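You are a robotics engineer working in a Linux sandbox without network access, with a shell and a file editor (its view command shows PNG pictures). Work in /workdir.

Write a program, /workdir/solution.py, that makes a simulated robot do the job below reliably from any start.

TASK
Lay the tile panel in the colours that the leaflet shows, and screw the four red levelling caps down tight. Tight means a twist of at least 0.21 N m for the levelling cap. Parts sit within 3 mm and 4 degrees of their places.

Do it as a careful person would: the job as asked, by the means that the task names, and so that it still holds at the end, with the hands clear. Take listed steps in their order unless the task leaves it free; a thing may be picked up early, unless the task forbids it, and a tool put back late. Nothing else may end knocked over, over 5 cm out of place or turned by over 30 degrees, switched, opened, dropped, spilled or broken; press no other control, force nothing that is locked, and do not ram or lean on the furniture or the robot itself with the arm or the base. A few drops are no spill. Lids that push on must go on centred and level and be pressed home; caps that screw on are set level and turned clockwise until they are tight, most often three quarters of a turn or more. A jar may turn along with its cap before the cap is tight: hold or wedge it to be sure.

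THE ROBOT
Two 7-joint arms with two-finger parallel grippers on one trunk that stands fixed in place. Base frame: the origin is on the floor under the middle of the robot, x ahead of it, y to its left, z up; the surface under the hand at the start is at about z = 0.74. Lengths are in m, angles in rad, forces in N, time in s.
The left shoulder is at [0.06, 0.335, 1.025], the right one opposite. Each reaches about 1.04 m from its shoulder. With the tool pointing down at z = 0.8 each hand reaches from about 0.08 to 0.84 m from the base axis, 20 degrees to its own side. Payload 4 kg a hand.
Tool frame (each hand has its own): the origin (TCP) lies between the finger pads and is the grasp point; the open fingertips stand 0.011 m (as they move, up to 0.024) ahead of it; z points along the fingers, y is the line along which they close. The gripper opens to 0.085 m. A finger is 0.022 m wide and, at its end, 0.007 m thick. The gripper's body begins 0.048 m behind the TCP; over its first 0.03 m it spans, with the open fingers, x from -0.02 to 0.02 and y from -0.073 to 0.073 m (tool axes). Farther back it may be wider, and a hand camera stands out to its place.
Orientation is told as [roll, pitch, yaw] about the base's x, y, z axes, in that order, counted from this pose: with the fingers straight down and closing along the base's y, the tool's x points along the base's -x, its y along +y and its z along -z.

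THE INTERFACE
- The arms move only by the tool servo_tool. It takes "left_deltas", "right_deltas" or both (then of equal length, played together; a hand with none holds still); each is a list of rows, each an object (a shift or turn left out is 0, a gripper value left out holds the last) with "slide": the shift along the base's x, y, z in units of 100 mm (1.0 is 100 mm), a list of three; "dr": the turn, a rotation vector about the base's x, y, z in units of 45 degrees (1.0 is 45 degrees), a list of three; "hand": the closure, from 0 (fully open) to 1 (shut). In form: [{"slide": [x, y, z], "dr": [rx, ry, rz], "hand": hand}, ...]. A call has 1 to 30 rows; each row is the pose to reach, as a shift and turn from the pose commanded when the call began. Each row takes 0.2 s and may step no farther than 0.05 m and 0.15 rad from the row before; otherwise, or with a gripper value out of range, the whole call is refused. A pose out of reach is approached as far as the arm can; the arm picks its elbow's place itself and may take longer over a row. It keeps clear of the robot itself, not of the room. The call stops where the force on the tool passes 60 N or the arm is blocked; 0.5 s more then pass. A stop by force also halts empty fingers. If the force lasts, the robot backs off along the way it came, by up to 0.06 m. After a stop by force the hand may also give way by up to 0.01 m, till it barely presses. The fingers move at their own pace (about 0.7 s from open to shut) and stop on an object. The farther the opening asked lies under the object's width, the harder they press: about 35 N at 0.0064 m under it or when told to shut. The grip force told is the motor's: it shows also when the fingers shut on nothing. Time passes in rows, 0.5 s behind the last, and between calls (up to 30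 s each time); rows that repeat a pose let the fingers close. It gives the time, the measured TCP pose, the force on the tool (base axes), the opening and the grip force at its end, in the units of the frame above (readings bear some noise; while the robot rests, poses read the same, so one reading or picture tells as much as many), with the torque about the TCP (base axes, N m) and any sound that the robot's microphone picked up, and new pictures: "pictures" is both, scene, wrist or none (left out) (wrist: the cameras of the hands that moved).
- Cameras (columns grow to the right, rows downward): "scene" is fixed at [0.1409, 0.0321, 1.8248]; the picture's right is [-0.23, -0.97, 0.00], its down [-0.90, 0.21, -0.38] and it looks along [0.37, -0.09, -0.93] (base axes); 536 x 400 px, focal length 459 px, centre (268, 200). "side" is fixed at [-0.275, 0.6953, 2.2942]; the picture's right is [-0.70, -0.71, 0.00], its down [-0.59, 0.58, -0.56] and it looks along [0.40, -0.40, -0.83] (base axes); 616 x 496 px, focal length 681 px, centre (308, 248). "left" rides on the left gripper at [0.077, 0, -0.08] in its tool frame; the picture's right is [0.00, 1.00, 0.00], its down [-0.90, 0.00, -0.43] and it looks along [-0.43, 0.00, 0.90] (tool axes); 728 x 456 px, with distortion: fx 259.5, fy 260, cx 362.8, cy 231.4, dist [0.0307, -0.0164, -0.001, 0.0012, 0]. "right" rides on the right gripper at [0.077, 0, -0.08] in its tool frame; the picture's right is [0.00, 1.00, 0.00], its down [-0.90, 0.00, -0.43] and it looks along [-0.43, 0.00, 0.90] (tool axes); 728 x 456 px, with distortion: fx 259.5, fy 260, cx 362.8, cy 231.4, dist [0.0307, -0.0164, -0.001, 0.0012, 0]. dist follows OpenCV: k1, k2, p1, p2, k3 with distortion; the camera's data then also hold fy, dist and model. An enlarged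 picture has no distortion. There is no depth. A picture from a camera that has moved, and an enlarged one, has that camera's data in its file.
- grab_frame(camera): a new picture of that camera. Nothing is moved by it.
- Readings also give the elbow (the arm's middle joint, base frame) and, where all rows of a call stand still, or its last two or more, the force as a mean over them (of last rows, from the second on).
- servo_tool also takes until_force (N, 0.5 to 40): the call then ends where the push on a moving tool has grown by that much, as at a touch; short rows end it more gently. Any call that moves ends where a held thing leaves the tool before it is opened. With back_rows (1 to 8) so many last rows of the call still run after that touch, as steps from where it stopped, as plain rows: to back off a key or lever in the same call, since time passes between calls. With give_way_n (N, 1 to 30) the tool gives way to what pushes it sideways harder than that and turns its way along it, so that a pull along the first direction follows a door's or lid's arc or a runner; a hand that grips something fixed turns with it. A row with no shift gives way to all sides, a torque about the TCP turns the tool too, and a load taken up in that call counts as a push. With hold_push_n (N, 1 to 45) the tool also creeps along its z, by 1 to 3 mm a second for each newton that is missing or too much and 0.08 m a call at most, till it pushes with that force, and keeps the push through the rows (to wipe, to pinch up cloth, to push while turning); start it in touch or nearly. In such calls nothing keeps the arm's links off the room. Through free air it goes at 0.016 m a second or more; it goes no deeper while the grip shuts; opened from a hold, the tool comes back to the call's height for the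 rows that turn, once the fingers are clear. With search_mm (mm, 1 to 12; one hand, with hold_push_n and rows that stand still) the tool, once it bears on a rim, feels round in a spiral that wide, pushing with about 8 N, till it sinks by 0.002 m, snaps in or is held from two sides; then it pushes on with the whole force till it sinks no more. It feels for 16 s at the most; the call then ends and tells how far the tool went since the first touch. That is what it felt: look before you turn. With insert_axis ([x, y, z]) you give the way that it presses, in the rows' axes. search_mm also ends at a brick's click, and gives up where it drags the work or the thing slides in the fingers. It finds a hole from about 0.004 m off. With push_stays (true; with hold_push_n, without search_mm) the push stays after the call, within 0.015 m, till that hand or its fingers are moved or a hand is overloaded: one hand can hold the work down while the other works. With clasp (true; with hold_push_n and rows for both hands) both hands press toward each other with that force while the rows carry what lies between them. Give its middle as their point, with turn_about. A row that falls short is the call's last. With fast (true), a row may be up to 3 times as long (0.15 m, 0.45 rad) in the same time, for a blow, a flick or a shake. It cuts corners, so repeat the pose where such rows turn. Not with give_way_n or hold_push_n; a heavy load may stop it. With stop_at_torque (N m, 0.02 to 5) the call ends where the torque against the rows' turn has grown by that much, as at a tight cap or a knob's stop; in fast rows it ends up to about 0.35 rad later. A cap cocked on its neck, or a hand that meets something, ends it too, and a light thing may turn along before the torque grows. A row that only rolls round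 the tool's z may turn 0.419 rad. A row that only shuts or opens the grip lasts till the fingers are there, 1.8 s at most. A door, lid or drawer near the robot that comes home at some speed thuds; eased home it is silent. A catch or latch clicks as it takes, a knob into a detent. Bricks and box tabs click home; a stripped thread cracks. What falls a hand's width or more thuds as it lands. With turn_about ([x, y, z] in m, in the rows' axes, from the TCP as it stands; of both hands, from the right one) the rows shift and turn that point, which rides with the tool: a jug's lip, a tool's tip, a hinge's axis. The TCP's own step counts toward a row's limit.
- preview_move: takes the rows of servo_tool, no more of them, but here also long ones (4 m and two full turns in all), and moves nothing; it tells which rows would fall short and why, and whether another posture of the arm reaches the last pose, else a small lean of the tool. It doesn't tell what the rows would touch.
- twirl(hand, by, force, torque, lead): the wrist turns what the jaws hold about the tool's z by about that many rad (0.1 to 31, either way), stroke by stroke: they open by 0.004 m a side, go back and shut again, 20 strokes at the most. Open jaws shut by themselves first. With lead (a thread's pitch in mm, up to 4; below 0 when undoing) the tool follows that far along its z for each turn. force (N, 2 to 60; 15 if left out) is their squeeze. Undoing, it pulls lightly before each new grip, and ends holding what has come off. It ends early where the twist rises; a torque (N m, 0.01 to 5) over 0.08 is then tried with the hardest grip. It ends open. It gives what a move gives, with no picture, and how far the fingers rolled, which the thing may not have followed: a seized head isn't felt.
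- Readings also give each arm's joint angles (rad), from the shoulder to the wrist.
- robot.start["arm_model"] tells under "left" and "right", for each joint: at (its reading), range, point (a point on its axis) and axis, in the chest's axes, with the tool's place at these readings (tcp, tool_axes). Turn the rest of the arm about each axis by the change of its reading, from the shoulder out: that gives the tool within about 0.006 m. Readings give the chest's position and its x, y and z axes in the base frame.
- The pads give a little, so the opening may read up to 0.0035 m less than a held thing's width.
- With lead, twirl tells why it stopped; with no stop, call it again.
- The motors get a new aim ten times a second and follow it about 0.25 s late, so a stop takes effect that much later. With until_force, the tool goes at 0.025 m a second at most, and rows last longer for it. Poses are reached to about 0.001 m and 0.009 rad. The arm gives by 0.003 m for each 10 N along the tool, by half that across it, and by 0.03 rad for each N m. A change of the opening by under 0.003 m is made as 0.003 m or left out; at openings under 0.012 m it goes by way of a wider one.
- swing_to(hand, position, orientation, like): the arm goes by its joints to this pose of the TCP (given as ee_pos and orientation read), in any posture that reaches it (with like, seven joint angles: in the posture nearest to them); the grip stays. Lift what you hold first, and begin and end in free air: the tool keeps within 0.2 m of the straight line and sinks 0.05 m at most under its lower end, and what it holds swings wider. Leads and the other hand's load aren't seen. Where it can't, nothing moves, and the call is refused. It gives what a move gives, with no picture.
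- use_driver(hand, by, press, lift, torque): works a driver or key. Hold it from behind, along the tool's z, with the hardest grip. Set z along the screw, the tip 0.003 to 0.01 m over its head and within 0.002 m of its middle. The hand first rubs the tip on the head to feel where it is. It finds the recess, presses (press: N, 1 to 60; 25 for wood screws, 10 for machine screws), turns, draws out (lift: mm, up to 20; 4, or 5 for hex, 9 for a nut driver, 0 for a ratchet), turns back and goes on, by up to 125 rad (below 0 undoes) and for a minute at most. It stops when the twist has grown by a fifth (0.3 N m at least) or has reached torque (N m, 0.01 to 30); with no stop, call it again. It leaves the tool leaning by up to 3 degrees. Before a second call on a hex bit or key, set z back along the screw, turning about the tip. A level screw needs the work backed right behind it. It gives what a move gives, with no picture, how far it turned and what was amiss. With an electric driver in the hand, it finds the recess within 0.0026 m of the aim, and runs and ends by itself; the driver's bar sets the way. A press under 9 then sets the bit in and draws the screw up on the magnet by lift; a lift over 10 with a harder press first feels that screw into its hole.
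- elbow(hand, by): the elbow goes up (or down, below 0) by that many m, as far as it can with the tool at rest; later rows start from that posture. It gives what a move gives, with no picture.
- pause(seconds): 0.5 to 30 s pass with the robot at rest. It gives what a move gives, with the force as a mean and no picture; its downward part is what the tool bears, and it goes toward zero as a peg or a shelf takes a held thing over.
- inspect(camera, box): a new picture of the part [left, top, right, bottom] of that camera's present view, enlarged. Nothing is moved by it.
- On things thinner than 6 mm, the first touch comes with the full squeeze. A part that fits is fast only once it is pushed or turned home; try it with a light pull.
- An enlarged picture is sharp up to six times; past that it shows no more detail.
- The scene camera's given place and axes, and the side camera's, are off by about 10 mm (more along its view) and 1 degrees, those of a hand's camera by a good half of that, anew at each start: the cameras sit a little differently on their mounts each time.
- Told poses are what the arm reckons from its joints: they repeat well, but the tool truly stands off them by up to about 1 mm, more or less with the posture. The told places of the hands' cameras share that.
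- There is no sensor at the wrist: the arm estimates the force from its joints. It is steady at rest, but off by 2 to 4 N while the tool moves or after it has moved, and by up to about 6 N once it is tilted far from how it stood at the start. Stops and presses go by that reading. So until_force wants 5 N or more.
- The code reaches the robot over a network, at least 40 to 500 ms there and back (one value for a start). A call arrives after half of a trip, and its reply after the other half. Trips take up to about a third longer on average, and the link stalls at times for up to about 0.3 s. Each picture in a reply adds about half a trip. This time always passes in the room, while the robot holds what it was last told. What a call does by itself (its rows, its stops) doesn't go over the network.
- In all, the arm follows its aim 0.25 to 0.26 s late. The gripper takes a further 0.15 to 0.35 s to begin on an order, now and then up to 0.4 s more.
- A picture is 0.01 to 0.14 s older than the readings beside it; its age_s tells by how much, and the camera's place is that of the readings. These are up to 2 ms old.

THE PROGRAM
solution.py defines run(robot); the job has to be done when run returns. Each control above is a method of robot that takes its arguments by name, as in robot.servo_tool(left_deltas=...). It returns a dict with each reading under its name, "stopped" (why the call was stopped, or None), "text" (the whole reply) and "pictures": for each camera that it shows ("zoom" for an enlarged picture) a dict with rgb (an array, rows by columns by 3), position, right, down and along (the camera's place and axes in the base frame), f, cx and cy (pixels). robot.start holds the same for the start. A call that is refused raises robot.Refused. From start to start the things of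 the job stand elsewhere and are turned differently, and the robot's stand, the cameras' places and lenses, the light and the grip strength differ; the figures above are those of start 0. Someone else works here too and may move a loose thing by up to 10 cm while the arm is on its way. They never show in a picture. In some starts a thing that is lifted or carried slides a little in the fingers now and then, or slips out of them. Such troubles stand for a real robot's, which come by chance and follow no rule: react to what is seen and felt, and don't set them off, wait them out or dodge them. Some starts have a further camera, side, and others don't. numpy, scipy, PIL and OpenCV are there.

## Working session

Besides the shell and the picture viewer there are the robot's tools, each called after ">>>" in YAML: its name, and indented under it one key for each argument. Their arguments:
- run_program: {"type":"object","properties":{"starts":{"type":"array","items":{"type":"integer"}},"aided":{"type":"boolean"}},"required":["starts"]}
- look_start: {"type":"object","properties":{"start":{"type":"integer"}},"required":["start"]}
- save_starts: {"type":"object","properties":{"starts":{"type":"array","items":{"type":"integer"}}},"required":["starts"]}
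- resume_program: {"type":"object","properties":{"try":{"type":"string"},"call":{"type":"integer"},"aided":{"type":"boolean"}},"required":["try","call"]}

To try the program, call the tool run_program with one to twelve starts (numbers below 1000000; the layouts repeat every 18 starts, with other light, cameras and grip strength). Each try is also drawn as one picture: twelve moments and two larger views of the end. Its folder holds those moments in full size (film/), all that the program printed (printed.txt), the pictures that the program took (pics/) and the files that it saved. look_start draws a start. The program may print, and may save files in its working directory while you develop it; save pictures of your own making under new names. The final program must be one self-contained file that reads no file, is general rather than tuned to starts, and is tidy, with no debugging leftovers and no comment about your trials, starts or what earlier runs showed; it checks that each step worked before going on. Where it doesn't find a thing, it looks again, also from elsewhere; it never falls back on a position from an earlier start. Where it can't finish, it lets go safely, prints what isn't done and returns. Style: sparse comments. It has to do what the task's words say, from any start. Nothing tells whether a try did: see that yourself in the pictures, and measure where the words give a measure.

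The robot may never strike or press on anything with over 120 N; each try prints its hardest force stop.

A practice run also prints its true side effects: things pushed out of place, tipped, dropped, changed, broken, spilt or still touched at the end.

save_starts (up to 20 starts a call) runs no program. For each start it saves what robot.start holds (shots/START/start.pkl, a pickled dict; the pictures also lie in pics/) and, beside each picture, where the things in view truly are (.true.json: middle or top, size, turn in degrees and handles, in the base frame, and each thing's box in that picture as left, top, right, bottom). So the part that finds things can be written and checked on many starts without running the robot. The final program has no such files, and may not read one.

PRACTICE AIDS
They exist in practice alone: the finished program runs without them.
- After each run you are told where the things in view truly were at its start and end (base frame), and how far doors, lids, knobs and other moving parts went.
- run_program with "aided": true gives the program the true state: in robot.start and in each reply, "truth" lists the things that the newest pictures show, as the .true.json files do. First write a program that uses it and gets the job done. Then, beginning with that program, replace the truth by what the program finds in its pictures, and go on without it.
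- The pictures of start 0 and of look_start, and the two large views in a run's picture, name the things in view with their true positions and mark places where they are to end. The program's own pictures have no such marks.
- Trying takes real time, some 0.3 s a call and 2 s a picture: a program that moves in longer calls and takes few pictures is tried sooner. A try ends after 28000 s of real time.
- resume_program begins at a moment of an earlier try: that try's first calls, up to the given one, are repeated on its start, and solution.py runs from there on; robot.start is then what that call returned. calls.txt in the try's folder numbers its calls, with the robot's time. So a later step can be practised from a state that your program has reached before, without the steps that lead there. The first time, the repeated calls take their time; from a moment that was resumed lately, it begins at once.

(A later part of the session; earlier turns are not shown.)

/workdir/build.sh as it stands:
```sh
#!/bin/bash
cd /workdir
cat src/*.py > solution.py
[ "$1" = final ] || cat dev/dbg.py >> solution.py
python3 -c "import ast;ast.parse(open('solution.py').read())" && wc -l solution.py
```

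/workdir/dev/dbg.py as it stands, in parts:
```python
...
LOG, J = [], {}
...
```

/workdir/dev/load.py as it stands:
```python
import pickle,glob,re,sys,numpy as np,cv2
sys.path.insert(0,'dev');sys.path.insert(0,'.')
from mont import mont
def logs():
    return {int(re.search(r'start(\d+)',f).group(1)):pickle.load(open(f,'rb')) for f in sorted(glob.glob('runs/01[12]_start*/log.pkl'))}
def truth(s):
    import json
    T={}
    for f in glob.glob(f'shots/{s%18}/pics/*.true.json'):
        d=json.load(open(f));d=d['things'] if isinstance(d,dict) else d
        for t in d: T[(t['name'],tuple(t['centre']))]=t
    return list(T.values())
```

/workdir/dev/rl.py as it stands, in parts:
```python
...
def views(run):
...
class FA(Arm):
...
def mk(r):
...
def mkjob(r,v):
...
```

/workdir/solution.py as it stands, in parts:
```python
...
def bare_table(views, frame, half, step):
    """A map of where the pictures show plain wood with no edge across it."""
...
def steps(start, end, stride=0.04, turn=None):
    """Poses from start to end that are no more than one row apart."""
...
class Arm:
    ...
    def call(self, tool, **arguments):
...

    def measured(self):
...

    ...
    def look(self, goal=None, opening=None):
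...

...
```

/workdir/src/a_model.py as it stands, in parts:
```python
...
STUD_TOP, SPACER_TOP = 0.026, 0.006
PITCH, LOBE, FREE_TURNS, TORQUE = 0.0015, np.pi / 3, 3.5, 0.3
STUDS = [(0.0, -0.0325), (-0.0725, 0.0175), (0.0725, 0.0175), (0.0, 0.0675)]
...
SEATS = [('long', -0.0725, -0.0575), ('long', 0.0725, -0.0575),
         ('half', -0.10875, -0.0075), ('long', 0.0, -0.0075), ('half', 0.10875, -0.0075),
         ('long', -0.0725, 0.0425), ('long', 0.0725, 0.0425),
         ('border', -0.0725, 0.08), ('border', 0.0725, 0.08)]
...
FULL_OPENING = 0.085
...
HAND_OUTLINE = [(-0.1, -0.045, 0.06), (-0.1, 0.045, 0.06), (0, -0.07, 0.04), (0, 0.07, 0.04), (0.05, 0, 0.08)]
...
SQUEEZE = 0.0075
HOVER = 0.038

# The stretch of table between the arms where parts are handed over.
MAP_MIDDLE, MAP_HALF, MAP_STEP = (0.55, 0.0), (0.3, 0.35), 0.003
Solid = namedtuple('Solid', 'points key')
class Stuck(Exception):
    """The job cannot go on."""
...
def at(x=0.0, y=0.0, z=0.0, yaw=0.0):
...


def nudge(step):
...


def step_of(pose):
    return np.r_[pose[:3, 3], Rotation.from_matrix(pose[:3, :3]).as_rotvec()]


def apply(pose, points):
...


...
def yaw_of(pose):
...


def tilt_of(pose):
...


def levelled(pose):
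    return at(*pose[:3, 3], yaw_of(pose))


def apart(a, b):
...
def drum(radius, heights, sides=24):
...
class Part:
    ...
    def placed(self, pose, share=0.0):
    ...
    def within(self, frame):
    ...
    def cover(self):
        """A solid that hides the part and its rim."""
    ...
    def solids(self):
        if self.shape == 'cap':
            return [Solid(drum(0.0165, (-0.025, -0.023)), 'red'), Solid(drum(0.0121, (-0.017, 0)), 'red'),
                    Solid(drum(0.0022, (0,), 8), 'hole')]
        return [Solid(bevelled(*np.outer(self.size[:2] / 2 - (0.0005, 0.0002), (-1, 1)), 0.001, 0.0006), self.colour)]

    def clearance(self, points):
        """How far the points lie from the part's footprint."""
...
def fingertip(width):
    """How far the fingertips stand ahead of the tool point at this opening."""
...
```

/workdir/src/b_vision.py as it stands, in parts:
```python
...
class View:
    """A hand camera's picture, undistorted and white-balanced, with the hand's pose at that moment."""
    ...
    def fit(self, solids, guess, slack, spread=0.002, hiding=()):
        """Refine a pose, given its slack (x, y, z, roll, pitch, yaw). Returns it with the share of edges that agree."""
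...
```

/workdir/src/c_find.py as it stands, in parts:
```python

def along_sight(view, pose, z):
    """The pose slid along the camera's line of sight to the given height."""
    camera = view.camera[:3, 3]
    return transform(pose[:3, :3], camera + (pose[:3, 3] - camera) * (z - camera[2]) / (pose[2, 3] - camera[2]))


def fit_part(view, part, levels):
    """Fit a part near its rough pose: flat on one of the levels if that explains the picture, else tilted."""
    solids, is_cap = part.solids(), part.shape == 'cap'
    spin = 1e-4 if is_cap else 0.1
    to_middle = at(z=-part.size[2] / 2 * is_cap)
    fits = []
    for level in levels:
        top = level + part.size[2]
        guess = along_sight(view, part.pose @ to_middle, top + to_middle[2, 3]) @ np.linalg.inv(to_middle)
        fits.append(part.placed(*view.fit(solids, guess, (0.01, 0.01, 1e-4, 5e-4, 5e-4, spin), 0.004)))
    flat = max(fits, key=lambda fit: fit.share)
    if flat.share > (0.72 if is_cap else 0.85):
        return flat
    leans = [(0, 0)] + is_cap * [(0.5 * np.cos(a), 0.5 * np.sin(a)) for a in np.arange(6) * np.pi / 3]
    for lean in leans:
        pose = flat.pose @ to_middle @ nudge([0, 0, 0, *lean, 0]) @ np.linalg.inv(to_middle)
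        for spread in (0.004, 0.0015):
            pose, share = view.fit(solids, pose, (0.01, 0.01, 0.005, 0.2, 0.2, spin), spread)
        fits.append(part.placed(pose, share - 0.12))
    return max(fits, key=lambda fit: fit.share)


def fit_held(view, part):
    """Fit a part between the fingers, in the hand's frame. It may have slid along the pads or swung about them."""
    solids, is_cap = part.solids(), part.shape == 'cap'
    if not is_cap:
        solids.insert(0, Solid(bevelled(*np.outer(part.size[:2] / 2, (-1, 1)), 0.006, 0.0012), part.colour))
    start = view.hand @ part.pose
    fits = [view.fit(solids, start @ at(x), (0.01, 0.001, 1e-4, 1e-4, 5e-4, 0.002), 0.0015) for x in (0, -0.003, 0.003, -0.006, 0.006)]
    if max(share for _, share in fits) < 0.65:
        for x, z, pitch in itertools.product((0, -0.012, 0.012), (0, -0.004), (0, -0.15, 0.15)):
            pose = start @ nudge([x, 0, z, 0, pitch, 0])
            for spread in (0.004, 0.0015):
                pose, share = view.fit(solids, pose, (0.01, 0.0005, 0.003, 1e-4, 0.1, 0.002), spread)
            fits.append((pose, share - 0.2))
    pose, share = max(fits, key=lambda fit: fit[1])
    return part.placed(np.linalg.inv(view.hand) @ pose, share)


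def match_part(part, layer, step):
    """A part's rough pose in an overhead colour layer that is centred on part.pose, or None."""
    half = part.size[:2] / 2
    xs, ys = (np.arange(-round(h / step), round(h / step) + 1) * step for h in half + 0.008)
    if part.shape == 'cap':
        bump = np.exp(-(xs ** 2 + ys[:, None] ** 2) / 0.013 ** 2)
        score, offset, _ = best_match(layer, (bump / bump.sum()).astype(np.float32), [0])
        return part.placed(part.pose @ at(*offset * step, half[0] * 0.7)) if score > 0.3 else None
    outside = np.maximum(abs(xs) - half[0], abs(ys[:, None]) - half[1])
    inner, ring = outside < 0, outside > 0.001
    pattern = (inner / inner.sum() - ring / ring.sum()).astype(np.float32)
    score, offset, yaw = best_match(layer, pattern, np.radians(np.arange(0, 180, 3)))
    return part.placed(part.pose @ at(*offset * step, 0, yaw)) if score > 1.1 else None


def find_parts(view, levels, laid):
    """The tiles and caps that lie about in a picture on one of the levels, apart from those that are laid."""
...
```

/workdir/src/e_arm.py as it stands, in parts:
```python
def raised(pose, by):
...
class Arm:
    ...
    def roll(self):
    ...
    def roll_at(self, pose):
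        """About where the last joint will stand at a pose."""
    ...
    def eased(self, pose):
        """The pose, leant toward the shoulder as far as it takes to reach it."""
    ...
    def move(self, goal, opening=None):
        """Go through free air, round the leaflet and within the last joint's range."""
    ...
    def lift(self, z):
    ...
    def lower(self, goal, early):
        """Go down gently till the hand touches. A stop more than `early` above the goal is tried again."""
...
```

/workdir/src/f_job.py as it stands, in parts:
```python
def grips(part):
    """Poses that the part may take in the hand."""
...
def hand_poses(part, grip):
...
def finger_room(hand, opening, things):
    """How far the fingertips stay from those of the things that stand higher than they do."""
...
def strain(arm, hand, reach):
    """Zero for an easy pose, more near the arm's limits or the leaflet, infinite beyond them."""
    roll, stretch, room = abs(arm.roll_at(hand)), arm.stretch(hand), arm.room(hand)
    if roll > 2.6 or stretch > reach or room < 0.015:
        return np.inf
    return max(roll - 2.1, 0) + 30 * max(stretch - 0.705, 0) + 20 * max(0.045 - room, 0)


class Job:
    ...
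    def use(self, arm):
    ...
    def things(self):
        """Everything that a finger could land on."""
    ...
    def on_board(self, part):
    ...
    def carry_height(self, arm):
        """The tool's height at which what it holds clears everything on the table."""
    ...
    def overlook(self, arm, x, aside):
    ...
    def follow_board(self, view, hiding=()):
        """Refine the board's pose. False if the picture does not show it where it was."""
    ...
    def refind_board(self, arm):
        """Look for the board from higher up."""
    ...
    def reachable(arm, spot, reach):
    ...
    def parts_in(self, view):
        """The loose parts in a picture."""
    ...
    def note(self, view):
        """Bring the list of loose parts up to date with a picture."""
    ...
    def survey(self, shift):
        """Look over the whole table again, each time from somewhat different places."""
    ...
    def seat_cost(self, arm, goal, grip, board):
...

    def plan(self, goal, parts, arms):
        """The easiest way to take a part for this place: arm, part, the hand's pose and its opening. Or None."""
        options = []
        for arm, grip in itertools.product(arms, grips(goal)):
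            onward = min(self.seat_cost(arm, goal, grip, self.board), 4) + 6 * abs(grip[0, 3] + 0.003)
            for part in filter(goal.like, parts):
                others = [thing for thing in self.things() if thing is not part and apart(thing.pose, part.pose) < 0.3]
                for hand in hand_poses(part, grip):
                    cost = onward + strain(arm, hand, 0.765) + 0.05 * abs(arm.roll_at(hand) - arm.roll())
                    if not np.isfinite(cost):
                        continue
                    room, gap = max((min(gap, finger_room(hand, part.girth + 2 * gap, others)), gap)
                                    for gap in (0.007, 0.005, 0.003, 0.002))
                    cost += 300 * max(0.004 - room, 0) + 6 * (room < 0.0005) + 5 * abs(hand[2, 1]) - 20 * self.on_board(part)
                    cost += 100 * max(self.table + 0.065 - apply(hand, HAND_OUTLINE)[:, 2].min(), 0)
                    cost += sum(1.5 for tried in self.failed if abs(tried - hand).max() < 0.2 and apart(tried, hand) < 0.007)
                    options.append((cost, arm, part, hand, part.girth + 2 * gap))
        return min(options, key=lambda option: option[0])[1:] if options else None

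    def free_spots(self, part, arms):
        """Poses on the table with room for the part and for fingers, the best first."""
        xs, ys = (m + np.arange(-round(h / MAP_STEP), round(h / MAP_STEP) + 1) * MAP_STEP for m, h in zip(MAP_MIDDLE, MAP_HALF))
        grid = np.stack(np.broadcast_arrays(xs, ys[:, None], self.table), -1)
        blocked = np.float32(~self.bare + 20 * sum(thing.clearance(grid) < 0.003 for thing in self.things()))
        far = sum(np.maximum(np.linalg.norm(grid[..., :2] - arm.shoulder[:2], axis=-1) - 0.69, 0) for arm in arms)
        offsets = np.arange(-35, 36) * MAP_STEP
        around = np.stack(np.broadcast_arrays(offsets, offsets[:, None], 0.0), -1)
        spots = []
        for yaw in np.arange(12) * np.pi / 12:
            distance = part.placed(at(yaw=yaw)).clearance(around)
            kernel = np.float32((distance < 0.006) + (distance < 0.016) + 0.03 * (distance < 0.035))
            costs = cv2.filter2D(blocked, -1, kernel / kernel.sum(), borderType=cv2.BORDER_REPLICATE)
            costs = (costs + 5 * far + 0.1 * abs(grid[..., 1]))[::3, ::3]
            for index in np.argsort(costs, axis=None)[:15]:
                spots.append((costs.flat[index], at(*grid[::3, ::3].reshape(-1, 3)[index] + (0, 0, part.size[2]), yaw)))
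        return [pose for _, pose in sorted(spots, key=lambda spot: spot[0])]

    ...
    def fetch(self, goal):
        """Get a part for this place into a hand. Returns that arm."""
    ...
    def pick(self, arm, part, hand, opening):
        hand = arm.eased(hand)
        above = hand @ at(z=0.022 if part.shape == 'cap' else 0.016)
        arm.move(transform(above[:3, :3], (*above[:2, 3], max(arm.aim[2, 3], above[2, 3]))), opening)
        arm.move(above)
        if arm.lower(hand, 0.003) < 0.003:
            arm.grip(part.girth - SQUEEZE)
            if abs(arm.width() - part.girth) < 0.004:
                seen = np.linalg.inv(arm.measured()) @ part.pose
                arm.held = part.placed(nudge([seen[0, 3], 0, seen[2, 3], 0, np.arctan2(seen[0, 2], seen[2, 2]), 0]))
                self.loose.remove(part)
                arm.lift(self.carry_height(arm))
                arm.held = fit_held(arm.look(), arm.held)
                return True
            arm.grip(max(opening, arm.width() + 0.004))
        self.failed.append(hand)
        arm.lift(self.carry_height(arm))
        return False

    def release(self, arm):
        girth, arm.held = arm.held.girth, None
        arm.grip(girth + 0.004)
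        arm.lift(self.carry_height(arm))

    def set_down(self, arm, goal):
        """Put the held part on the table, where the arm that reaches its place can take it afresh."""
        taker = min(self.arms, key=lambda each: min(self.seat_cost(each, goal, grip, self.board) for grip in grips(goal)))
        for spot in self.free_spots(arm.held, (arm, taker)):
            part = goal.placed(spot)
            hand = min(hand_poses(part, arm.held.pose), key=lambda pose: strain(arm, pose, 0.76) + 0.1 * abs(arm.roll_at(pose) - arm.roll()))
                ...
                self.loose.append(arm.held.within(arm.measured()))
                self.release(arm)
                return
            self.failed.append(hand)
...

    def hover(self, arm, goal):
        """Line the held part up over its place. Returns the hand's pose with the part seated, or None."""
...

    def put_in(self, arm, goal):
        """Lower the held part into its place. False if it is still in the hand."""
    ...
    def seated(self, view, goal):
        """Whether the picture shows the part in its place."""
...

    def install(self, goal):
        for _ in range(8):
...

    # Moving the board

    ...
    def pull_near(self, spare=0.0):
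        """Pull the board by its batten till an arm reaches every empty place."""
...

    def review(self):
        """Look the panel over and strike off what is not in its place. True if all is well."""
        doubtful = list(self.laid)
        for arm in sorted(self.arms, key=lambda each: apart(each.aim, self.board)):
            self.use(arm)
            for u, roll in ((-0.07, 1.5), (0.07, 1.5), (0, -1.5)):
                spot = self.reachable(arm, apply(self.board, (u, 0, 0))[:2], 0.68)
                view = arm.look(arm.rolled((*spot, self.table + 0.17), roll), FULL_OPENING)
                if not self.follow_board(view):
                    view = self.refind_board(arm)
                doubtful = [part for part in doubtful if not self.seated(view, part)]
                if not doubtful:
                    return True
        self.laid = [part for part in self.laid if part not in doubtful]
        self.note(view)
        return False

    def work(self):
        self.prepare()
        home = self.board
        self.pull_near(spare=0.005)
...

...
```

View /workdir/v/a.png

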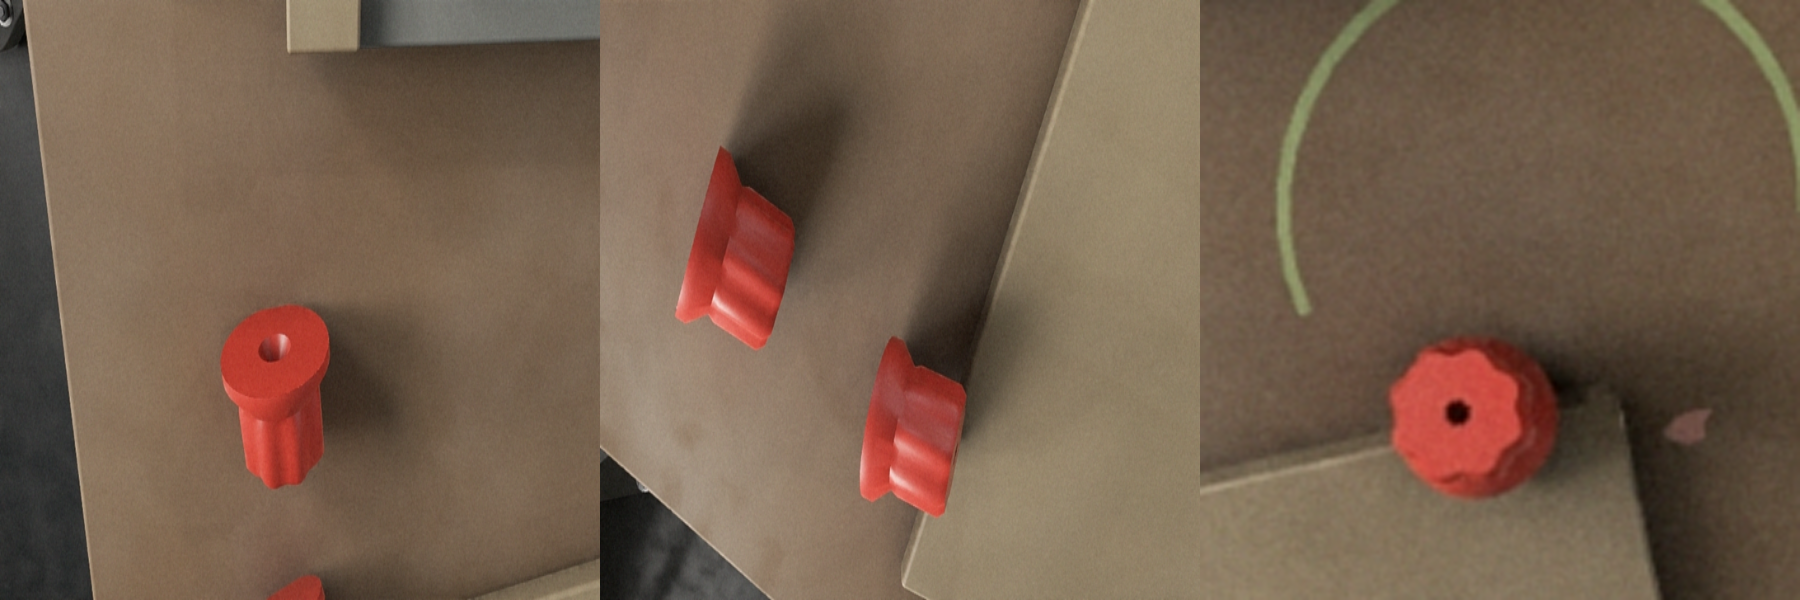

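```bash
cd /workdir && python3 - <<'E'
def sub(f,a,b):
    s=open(f).read(); assert s.count(a)==1,(f,a,s.count(a)); open(f,'w').write(s.replace(a,b))
f='src/a_model.py'
sub(f,'''            return [Solid(drum(0.0165, (-0.025, -0.023)), 'red'), Solid(drum(0.0121, (-0.017, 0)), 'red'),
                    Solid(drum(0.0022, (0,), 8), 'hole')]
''','''            flange = np.vstack([drum(0.0165, (-0.025, -0.023)), drum(0.0115, (-0.017,))])
            hole = [Solid(drum(0.0022, (0,), 8), 'hole')] if tilt_of(self.pose) < TOPPLED else []
            return [Solid(flange, 'red'), Solid(drum(0.0121, (-0.017, 0)), 'red')] + hole
''')
sub(f,"PITCH, LOBE,","TOPPLED = 0.8\nPITCH, LOBE,")
sub(f,'''def step_of(pose):''','''def pitched(angle):
    return nudge([0, 0, 0, 0, angle, 0])


def pitch_of(pose):
    return np.arctan2(pose[0, 2], pose[2, 2])


def step_of(pose):''')
f='src/c_find.py'
s=open(f).read();a=s.index("    leans = [(0, 0)]");b=s.index("def fit_held")
s=s[:a]+'''    starts = [(flat.pose, 0, 0)]
    if is_cap:
        starts += [(flat.pose, 0.5, heading) for heading in np.arange(6) * np.pi / 3]
        starts += [(guesses[0], 1.7, heading) for heading in np.arange(8) * np.pi / 4]
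    for pose, lean, heading in starts:
        start = part.placed(pose @ to_middle @ at(yaw=heading) @ pitched(lean) @ np.linalg.inv(to_middle))
        pose, solids = start.pose, start.solids()
        for spread in (0.004, 0.0015):
            pose, share = view.fit(solids, pose, (0.01, 0.01, 0.005, 0.2, 0.2, spin), spread)
        fits.append(part.placed(pose, share - 0.12))
    best = max(fits, key=lambda fit: fit.share)
    if is_cap and tilt_of(best.pose) > 0.2:
        best.pose = at(*best.pose[:3, 3], np.arctan2(*best.pose[1::-1, 2])) @ pitched(tilt_of(best.pose))
    return best


'''+s[b:]
s=s.replace('''    fits = []
    for level in levels:
        top = level + part.size[2]
        guess = along_sight(view, part.pose @ to_middle, top + to_middle[2, 3]) @ np.linalg.inv(to_middle)
        fits.append(part.placed(*view.fit(solids, guess, (0.01, 0.01, 1e-4, 5e-4, 5e-4, spin), 0.004)))
''','''    guesses = [along_sight(view, part.pose @ to_middle, level + part.size[2] + to_middle[2, 3]) @ np.linalg.inv(to_middle)
               for level in levels]
    fits = [part.placed(*view.fit(solids, guess, (0.01, 0.01, 1e-4, 5e-4, 5e-4, spin), 0.004)) for guess in guesses]
''')
open(f,'w').write(s)
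f='src/f_job.py'
sub(f,'''    if part.shape == 'cap':
        return [at(z=0.012 - fingertip(part.girth))]
''','''    if part.shape == 'cap' and tilt_of(part.pose) > TOPPLED:
        across = (-tilt_of(part.pose), max(tilt_of(part.pose) - MOST_LEAN, 0))
        return [at(z=0.005 - fingertip(part.girth)) @ pitched(pitch) @ at(z=0.004) for pitch in across]
    if part.shape == 'cap':
        return [at(z=0.012 - fingertip(part.girth))]
''')
sub('src/a_model.py',"HOVER = 0.038\n","HOVER = 0.038\nMOST_LEAN = 0.96\n")
s=open(f).read();a=s.index("    def plan(self");b=s.index("    def free_spots")
s=s[:a]+'''    def hardship(self, arm, hand):
        """The cost of a pose near the table: the arm's limits, a long turn, a hand that leans low."""
        outline = apply(hand, HAND_OUTLINE)
        floor = self.table + np.where(Part(None, 'board', self.board).clearance(outline) < 0.05, 0.065, 0.04)
        cost = strain(arm, hand, 0.765) + 0.05 * abs(arm.roll_at(hand) - arm.roll()) + 5 * abs(hand[2, 1]) + tilt_of(hand)
        return cost + 100 * max((floor - outline[:, 2]).max(), 0) if tilt_of(hand) < MOST_LEAN + 0.05 else np.inf

    def plan(self, goal, parts, arms):
        """The easiest way to take a part for this place: arm, part, the hand's pose and its opening. Or None."""
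        options = []
        for arm, part in itertools.product(arms, filter(goal.like, parts)):
            others = [thing for thing in self.things() if thing is not part and apart(thing.pose, part.pose) < 0.3]
            for grip in grips(part):
                onward = min(self.seat_cost(arm, goal, grip, self.board), 4) + 6 * abs(grip[0, 3] + 0.003)
                for hand in hand_poses(part, grip):
                    cost = onward + self.hardship(arm, hand)
                    if not np.isfinite(cost):
                        continue
                    room, gap = max((min(gap, finger_room(hand, part.girth + 2 * gap, others)), gap)
                                    for gap in (0.007, 0.005, 0.003, 0.002))
                    cost += 300 * max(0.004 - room, 0) + 6 * (room < 0.0005) - 20 * self.on_board(part)
                    cost += sum(1.5 for tried in self.failed if abs(tried - hand).max() < 0.2 and apart(tried, hand) < 0.007)
                    options.append((cost, arm, part, hand, part.girth + 2 * gap))
        return min(options, key=lambda option: option[0])[1:] if options else None

'''+s[b:]
a=s.index("    def release(self");b=s.index("    def hover(self")
s=s[:a]+'''    def release(self, arm, gap):
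        girth, arm.held = arm.held.girth, None
        arm.grip(girth + 2 * gap)
        arm.lift(self.carry_height(arm))

    def set_down(self, arm, goal):
        """Put the held part on the table, where the arm that reaches its place can take it afresh.

        A cap that lies across the fingers is let go so nearly upright that it settles on its flange.
        """
        taker = min(self.arms, key=lambda each: min(self.seat_cost(each, goal, grip, self.board) for grip in grips(goal)))
        grip = at(*arm.held.pose[:3, 3]) @ pitched(np.clip(pitch_of(arm.held.pose), -MOST_LEAN, 0.25))
        for spot in self.free_spots(arm.held, (arm, taker)):
            part = goal.placed(spot)
            hand = min(hand_poses(part, grip), key=lambda pose: self.hardship(arm, pose))
            if self.hardship(arm, hand) == np.inf or any(apart(tried, hand) < 0.03 for tried in self.failed):
                continue
            if not arm.move(raised(hand, max(self.carry_height(arm) - hand[2, 3], 0.06))):
                arm.move(raised(hand, 0.03))
                if arm.lower(arm.eased(raised(hand, -0.003)), 0.006) < 0.015:
                    self.loose.append(part)
                    self.release(arm, 0.007 if goal.shape == 'cap' else 0.002)
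                    return
            self.failed.append(hand)
            arm.lift(self.carry_height(arm))
        raise Stuck(f'there is no room to hand over the {goal}')

'''+s[b:]
s=s.replace("                self.release(arm)\n","                self.release(arm, 0.002)\n")
s=s.replace("part.placed(nudge([seen[0, 3], 0, seen[2, 3], 0, np.arctan2(seen[0, 2], seen[2, 2]), 0]))","part.placed(at(seen[0, 3], 0, seen[2, 3]) @ pitched(pitch_of(seen)))")
s=s.replace("at(z=0.022 if part.shape == 'cap' else 0.016)","at(z=0.026 if part.shape == 'cap' else 0.016)")
s=s.replace("30 * max(stretch - 0.705, 0) +","30 * max(stretch - 0.705, 0.36 - stretch, 0) +")
open(f,'w').write(s)
E
cat > dev/u9.py <<'E'
exec(open('dev/rl.py').read())
L=pickle.load(open(glob.glob('runs/018*/lying.pkl')[0],'rb'));V=views('016_start222');r0=[r for r in V if r['hand']=='right'][-1]
def b(P): return '; '.join('%.3f %.3f %.3f t%.0f h%.0f q%.2f'%(*(p.pose@at(z=-0.0125))[:3,3],np.degrees(tilt_of(p.pose)),np.degrees(np.arctan2(*p.pose[1::-1,2])),p.share) for p in P if p.shape=='cap')
for l in L:
    r=dict(r0);r['read']=l[1];v=View(l[0],FA(r));t=time.time()
    print(b(find_parts(v,(r['table'],r['table']+0.009),[])),'%.1fs'%(time.time()-t));print('    T',[(t['centre'],t['tilt']) for t in l[2] if 'cap' in t['name'] and t['centre'][2]>0.5])
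for run in sorted(glob.glob('runs/016*')):
    for r in views(run[5:]):
        if r['who']=='fetch' and r['read'][r['hand']+'_ee_pos'][2]<0.9 and len(r['laid'])>8:
            v=mk(r);print([(round(np.degrees(tilt_of(p.pose))),round(float(p.share),2)) for p in mkjob(r,v).parts_in(v) if p.shape=='cap'],end=' ')
    print()
E
python3 dev/u9.py
```

```text
0.503 -0.222 0.753 t101 h-82 q0.60; 0.506 -0.285 0.757 t73 h-64 q0.54 3.0s
    T [([0.73, -0.233, 0.759], 30), ([0.503, -0.221, 0.754], 98), ([0.507, -0.284, 0.758], 73)]
0.502 -0.222 0.753 t97 h-82 q0.56; 0.508 -0.284 0.761 t71 h-64 q0.63 2.2s
    T [([0.73, -0.233, 0.759], 30), ([0.503, -0.221, 0.754], 98), ([0.507, -0.284, 0.758], 73)]
0.504 -0.281 0.766 t50 h-68 q0.64; 0.499 -0.222 0.764 t75 h-91 q0.57 4.1s
    T [([0.73, -0.233, 0.759], 30), ([0.503, -0.221, 0.754], 98), ([0.507, -0.284, 0.758], 73)]
0.502 -0.221 0.756 t48 h-73 q0.71; 0.507 -0.290 0.747 t76 h-65 q0.64; 0.729 -0.234 0.758 t30 h108 q0.80 4.2s
    T [([0.73, -0.233, 0.759], 30), ([0.503, -0.221, 0.754], 98), ([0.507, -0.284, 0.758], 73)]
0.502 -0.221 0.756 t97 h-83 q0.69; 0.504 -0.286 0.751 t79 h-64 q0.59; 0.727 -0.233 0.761 t28 h112 q0.82 3.8s
    T [([0.73, -0.233, 0.759], 30), ([0.503, -0.221, 0.754], 98), ([0.507, -0.284, 0.758], 73)]
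 0.2s
    T [([0.73, -0.233, 0.759], 30), ([0.503, -0.221, 0.754], 98), ([0.507, -0.284, 0.758], 73)]
0.730 -0.232 0.761 t30 h103 q0.78 1.7s
    T [([0.73, -0.233, 0.759], 30), ([0.503, -0.221, 0.754], 98), ([0.507, -0.284, 0.758], 73)]
[(0, 0.86), (0, 0.88), (0, 0.8)] [(0, 0.78), (0, 0.66)] [(29, 0.62), (0, 0.81)] [(32, 0.66)] 
[(0, 0.8), (0, 0.77), (0, 0.67)] [(0, 0.74), (0, 0.86)] [(0, 0.83)] [(0, 0.69), (0, 0.84)] [(0, 0.83)] [(0, 0.86)] 
[(0, 0.91), (0, 0.87), (0, 0.84)] [(0, 0.75), (0, 0.79), (0, 0.87)] [(0, 0.87)] [(0, 0.78), (0, 0.86)] [(0, 0.88)] [(0, 0.85)] 
[(0, 0.83), (0, 0.72), (0, 0.77)] [(0, 0.74), (0, 0.83)] [(0, 0.79), (0, 0.8)] [(0, 0.75)] [(0, 0.85)] [(0, 0.77)] 
```

```bash
cd /workdir && python3 - <<'E'
def sub(f,a,b):
    s=open(f).read(); assert s.count(a)==1,(f,a,s.count(a)); open(f,'w').write(s.replace(a,b))
f='src/c_find.py'
s=open(f).read();a=s.index("def fit_part");b=s.index("def fit_held")
s=s[:a]+'''def fit_part(view, part, levels):
    """Fit a part near its rough pose: at rest on one of the levels if that explains the picture, else tilted."""
    is_cap = part.shape == 'cap'
    spin, drop = (1e-4, part.size[2] / 2) if is_cap else (0.1, 0.0)

    def fitted(middle, slack, spreads, penalty):
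        start = part.placed(middle @ at(z=drop))
        pose, solids = start.pose, start.solids()
        for spread in spreads:
            pose, share = view.fit(solids, pose, slack, spread)
        return part.placed(pose, share - penalty)

    guesses = [along_sight(view, part.pose @ at(z=-drop), level + part.size[2] - drop) for level in levels]
    best = likeliest(fitted(guess, (0.01, 0.01, 1e-4, 5e-4, 5e-4, spin), [0.004], 0) for guess in guesses)
    if best.share > (0.72 if is_cap else 0.85):
        return best
    starts = [best.pose @ at(z=-drop)]
    if is_cap:
        starts += [starts[0] @ at(yaw=k * np.pi / 3) @ pitched(0.5) for k in range(6)]
        starts += [guesses[0] @ at(yaw=k * np.pi / 4) @ pitched(LYING) for k in range(8)]
    best = likeliest([best] + [fitted(start, (0.01, 0.01, 0.005, 0.2, 0.2, spin), [0.004, 0.0015], 0.12) for start in starts])
    if is_cap and tilt_of(best.pose) > TOPPLED:
        middle = at(*apply(best.pose, (0, 0, -drop)), heading_of(best.pose)) @ pitched(LYING)
        slack = (2e-4, 0.01, 0.01, 0.2, 0.01, spin)
        best = likeliest([best] + [fitted(along_sight(view, middle, level + 0.014), slack, [0.003], 0) for level in levels])
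        best.pose = at(*best.pose[:3, 3], heading_of(best.pose)) @ pitched(tilt_of(best.pose))
    return best


'''+s[b:]
s=s.replace('''def along_sight(''','''def likeliest(fits):
    return max(fits, key=lambda fit: fit.share)


def along_sight(''')
open(f,'w').write(s)
sub('src/a_model.py',"TOPPLED = 0.8\n","TOPPLED, LYING = 0.75, 1.71\n")
sub('src/a_model.py',"def levelled(",'''def heading_of(pose):
    """The direction in which a pose leans."""
    return np.arctan2(pose[1, 2], pose[0, 2])


def levelled(''')
E
python3 dev/u9.py | grep -v ' T '
cat > dev/state.py <<'E'
# prints code that rebuilds the Job as it stood at a view of a logged run
exec(open('dev/rl.py').read())
V=views(sys.argv[1]);call=int(sys.argv[2]);V=[r for r in V if r['call']<=call+1];r=V[-1]
A={h:[q for q in V if q['hand']==h][-1] for h in('left','right')}
print('''
def restore(robot):
    robot.start.update(robot.pause(seconds=0.5))
    job=Job(robot);job.board=np.array(%s);job.table=%r;job.leaflet=np.float32(%s)
    for arm,m,c in zip(job.arms,%s,%s): arm.mount,arm.cast,arm.leaflet=np.array(m),np.float32(c),job.leaflet
    job.goals=[Part(c,s,at(u,v,0.012)) for c,(s,u,v) in zip('green white white yellow green white green blue blue'.split(),SEATS)]+[Part('red','cap',at(u,v,0.037)) for u,v in STUDS]
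    job.laid=job.goals[:%d];vs=[]
    for arm in job.arms:
        job.use(arm);vs.append(job.overlook(arm,0.55,0.02))
    job.bare=bare_table(vs,at(*MAP_MIDDLE,job.table),MAP_HALF,MAP_STEP)
    return job
'''%(r['board'].tolist(),float(r['table']),r['leaflet'].tolist(),[A[h]['mount'].tolist() for h in A],[A[h]['cast'].tolist() for h in A],len(r['laid'])))
E
cat > dev/x4.py <<'E'

def _run(robot):
    job=restore(robot);job.survey(0);goal=job.goals[9];rng=np.random.default_rng(1)
    def caps(): return [(t['centre'],t['tilt']) for t in J['truth'] if 'cap' in t['name']]
    for k in range(14):
        arm=job.fetch(goal)
        if abs(pitch_of(arm.held.pose))>0.3:
            job.set_down(arm,goal);job.note(arm.look(at(*arm.aim[:2,3],job.table+0.2,yaw_of(arm.aim)),FULL_OPENING));print('  righted',caps());continue
        h,v=((0.071,0.04),(0.071,0.02),(0.045,0.04),(0.071,0.04),(0.028,0.04))[k%5];z=job.table+h+0.037
        g=np.array([0.6,-0.45])+rng.uniform(-0.03,0.03,2)*(2,1)+(-0.13*(k%2),0.2*(k%2));y=yaw_of(arm.aim)
        arm.move(at(g[0],g[1]+0.1,0.847,y));arm.move(at(g[0],g[1]+0.1,z,y))
        P=steps(arm.aim,at(g[0],g[1]-0.08,z,y),v)
        rows=[{'slide':((p-arm.aim)[:3,3]*10).tolist()} for p in P];rows[len(rows)//3]['hand']=0.6
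        arm.held=None;arm.call('servo_tool',**{arm.name+'_deltas':rows});arm.aim=arm.measured();robot.pause(seconds=5)
        job.note(arm.look(at(*g,job.table+0.25,y),FULL_OPENING));print(k,h,v,caps())
        job.loose=[p for p in job.loose if tilt_of(p.pose)>TOPPLED] or job.loose
E
./build.sh; python3 dev/state.py 016_start222 234 >> solution.py; cat dev/x4.py >> solution.py
```

```text
0.503 -0.222 0.754 t98 h-82 q0.70; 0.506 -0.285 0.757 t73 h-64 q0.54 3.1s
0.502 -0.222 0.754 t98 h-83 q0.67; 0.508 -0.284 0.761 t71 h-64 q0.63 2.5s
0.504 -0.281 0.766 t50 h-68 q0.64; 0.503 -0.221 0.754 t98 h-83 q0.63 4.1s
0.502 -0.221 0.754 t98 h-80 q0.79; 0.507 -0.290 0.747 t76 h-65 q0.64; 0.729 -0.234 0.758 t30 h108 q0.80 4.6s
0.503 -0.220 0.763 t98 h-81 q0.82; 0.504 -0.286 0.751 t79 h-64 q0.59; 0.727 -0.233 0.761 t28 h112 q0.82 4.2s
 0.2s
0.730 -0.232 0.761 t30 h103 q0.78 2.2s
[(0, 0.86), (0, 0.88), (0, 0.8)] [(0, 0.78), (0, 0.66)] [(29, 0.62), (0, 0.81)] [(32, 0.66)] 
[(0, 0.8), (0, 0.77), (0, 0.67)] [(0, 0.74), (0, 0.86)] [(0, 0.83)] [(0, 0.69), (0, 0.84)] [(0, 0.83)] [(0, 0.86)] 
[(0, 0.91), (0, 0.87), (0, 0.84)] [(0, 0.75), (0, 0.79), (0, 0.87)] [(0, 0.87)] [(0, 0.78), (0, 0.86)] [(0, 0.88)] [(0, 0.85)] 
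[(0, 0.83), (0, 0.72), (0, 0.77)] [(0, 0.74), (0, 0.83)] [(0, 0.79), (0, 0.8)] [(0, 0.75)] [(0, 0.85)] [(0, 0.77)] 
1389 solution.py
```

>>> resume_program:
  try: "016_start222"
  call: 234
  aided: true

```text
start 222: the program ran to its end; ended at 893 s after 224 calls; force stops 0; side effects: tile cap1 on the floor; tile cap2 on the floor; picture: runs/019_start222/film.png
truly, at the start (base frame, m): tile backer board middle [0.696, 0.007, 0.763], turned -89.0 degrees; green wall tile middle [0.62, 0.352, 0.755], turned -104.0 degrees; white wall tile middle [0.779, 0.28, 0.755], turned -121.0 degrees; white half tile middle [0.607, -0.419, 0.755], turned -76.0 degrees; yellow wall tile middle [0.525, -0.389, 0.755], turned -76.0 degrees; green half tile middle [0.584, -0.326, 0.755], turned -76.0 degrees; white wall tile middle [0.511, 0.315, 0.755], turned 92.0 degrees; green wall tile middle [0.69, 0.335, 0.755], turned -104.0 degrees; blue border tile middle [0.653, -0.358, 0.755], turned -76.0 degrees; blue border tile middle [0.699, -0.347, 0.755], turned -76.0 degrees; levelling cap middle [0.73, -0.233, 0.759], turned 167.0 degrees; levelling cap middle [0.748, -0.31, 0.761], turned -76.0 degrees; levelling cap middle [0.759, -0.356, 0.761], turned -76.0 degrees; levelling cap middle [0.755, -0.405, 0.761], turned 14.0 degrees; small tile board middle [0.637, -0.362, 0.744], turned -76.0 degrees; long tile board middle [0.655, 0.343, 0.744], turned -104.0 degrees
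truly, at the end (base frame, m): tile backer board middle [0.61, 0.008, 0.763], turned -89.0 degrees; green wall tile middle [0.551, 0.08, 0.767], turned -89.0 degrees; white wall tile middle [0.553, -0.065, 0.767], turned -89.0 degrees; white half tile middle [0.599, 0.117, 0.767], turned -89.0 degrees; yellow wall tile middle [0.602, 0.009, 0.767], turned -89.0 degrees; green half tile middle [0.604, -0.101, 0.767], turned -89.0 degrees; white wall tile middle [0.65, 0.082, 0.767], turned 91.0 degrees; green wall tile middle [0.653, -0.063, 0.767], turned -89.0 degrees; blue border tile middle [0.691, -0.063, 0.767], turned -89.0 degrees; blue border tile middle [0.688, 0.082, 0.767], turned -89.0 degrees; levelling cap middle [0.73, -0.233, 0.759], turned 167.0 degrees; levelling cap middle [0.799, -0.357, 0.049], turned -28.0 degrees; levelling cap middle [0.472, -0.755, 0.014], turned -156.0 degrees; levelling cap middle [0.482, -0.262, 0.754], turned -62.0 degrees; small tile board middle [0.637, -0.362, 0.744], turned -76.0 degrees; long tile board middle [0.655, 0.343, 0.744], turned -104.0 degrees
0 0.071 0.04 [([0.73, -0.233, 0.759], 30), ([0.578, -0.391, 0.761], 0), ([0.759, -0.356, 0.761], 0), ([0.755, -0.405, 0.761], 0)]
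1 0.071 0.02 [([0.73, -0.233, 0.759], 30), ([0.799, -0.357, 0.049], 98), ([0.759, -0.356, 0.761], 0), ([0.755, -0.405, 0.761], 0)]
2 0.045 0.04 [([0.73, -0.233, 0.759], 30), ([0.799, -0.357, 0.049], 98), ([0.759, -0.356, 0.761], 0), ([0.571, -0.401, 0.763], 98)]
  righted [([0.73, -0.233, 0.759], 30), ([0.799, -0.357, 0.049], 98), ([0.759, -0.356, 0.761], 0), ([0.495, -0.235, 0.752], 0)]
4 0.028 0.04 [([0.73, -0.233, 0.759], 30), ([0.799, -0.357, 0.049], 98), ([0.759, -0.356, 0.761], 0), ([0.639, -0.434, 0.761], 0)]
5 0.071 0.04 [([0.73, -0.233, 0.759], 30), ([0.799, -0.357, 0.049], 98), ([0.47, -0.271, 0.754], 98), ([0.639, -0.434, 0.761], 0)]
  righted [([0.73, -0.233, 0.759], 30), ([0.799, -0.357, 0.049], 98), ([0.484, -0.239, 0.752], 0), ([0.639, -0.434, 0.761], 0)]
7 0.045 0.04 [([0.73, -0.233, 0.759], 30), ([0.799, -0.357, 0.049], 98), ([0.502, -0.248, 0.752], 0), ([0.639, -0.434, 0.761], 0)]
8 0.071 0.04 [([0.73, -0.233, 0.759], 30), ([0.799, -0.357, 0.049], 98), ([0.551, -0.46, 0.763], 98), ([0.639, -0.434, 0.761], 0)]
  righted [([0.73, -0.233, 0.759], 30), ([0.799, -0.357, 0.049], 98), ([0.483, -0.239, 0.752], 0), ([0.639, -0.434, 0.761], 0)]
10 0.071 0.04 [([0.73, -0.233, 0.759], 30), ([0.799, -0.357, 0.049], 98), ([0.576, -0.443, 0.761], 0), ([0.639, -0.434, 0.761], 0)]
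11 0.071 0.02 [([0.73, -0.233, 0.759], 30), ([0.799, -0.357, 0.049], 98), ([0.472, -0.755, 0.014], 98), ([0.639, -0.434, 0.761], 0)]
12 0.045 0.04 [([0.73, -0.233, 0.759], 30), ([0.799, -0.357, 0.049], 98), ([0.472, -0.755, 0.014], 98), ([0.563, -0.457, 0.761], 0)]
13 0.071 0.04 [([0.73, -0.233, 0.759], 30), ([0.799, -0.357, 0.049], 98), ([0.472, -0.755, 0.014], 98), ([0.482, -0.262, 0.754], 98)]
clock 893 real 485 views 50 drops 0
```

```bash
cd /workdir && python3 - <<'E'
f='src/f_job.py'
s=open(f).read();a=s.index("    def install(self");b=s.index("    # Moving the board")
s=s[:a]+'''    def check(self, arm, goal, pose=None):
        """Look at a place from close by. True if its part is in it."""
        view = arm.look(pose)
        if not self.follow_board(view, [goal.within(self.board).cover()]):
            view = self.refind_board(arm)
        return self.seated(view, goal)

    def install(self, goal):
        for _ in range(10):
            self.pull_near()
            self.tight = False
            try:
                arm = self.fetch(goal)
                if not self.put_in(arm, goal):
                    self.set_down(arm, goal)
                    continue
            except Dropped as drop:
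                arm, = drop.args
                arm.held = None
                arm.lift(self.carry_height(arm))
            there = apart(arm.aim, self.board @ goal.pose) < 0.06
            if there and (self.tight or goal.shape != 'cap') and self.check(arm, goal):
                self.laid.append(goal)
                self.failed = []
                return
            self.note(arm.look(at(*self.reachable(arm, arm.aim[:2, 3], 0.68), self.table + 0.2, yaw_of(arm.aim)), FULL_OPENING))
        raise Stuck(f'the {goal} would not go into its place')

'''+s[b:]
a=s.index("    def review(self");b=s.index("    def work(self")
s=s[:a]+'''    def review(self):
        """Look the panel over and strike off what is not in its place. True if all is well."""
        arm = min(self.arms, key=lambda each: apart(each.aim, self.board))
        view = self.refind_board(arm)
        amiss = []
        for part in [part for part in self.laid if not self.seated(view, part)]:
            hands = [raised(hand, 0.07) for hand in hand_poses(part.within(self.board), grips(part)[0])]
            options = sorted(itertools.product(self.arms, hands), key=lambda pair: strain(*pair, 0.78) + 0.5 * (pair[0] is not arm))
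            for arm, hand in options[:2]:
                self.use(arm)
                if self.check(arm, part, hand):
                    break
            else:
                amiss.append(part)
        if amiss:
            self.laid = [part for part in self.laid if part not in amiss]
            self.note(self.refind_board(arm))
        return not amiss

'''+s[b:]
open(f,'w').write(s)
E
./build.sh
```

```text
1397 solution.py
```

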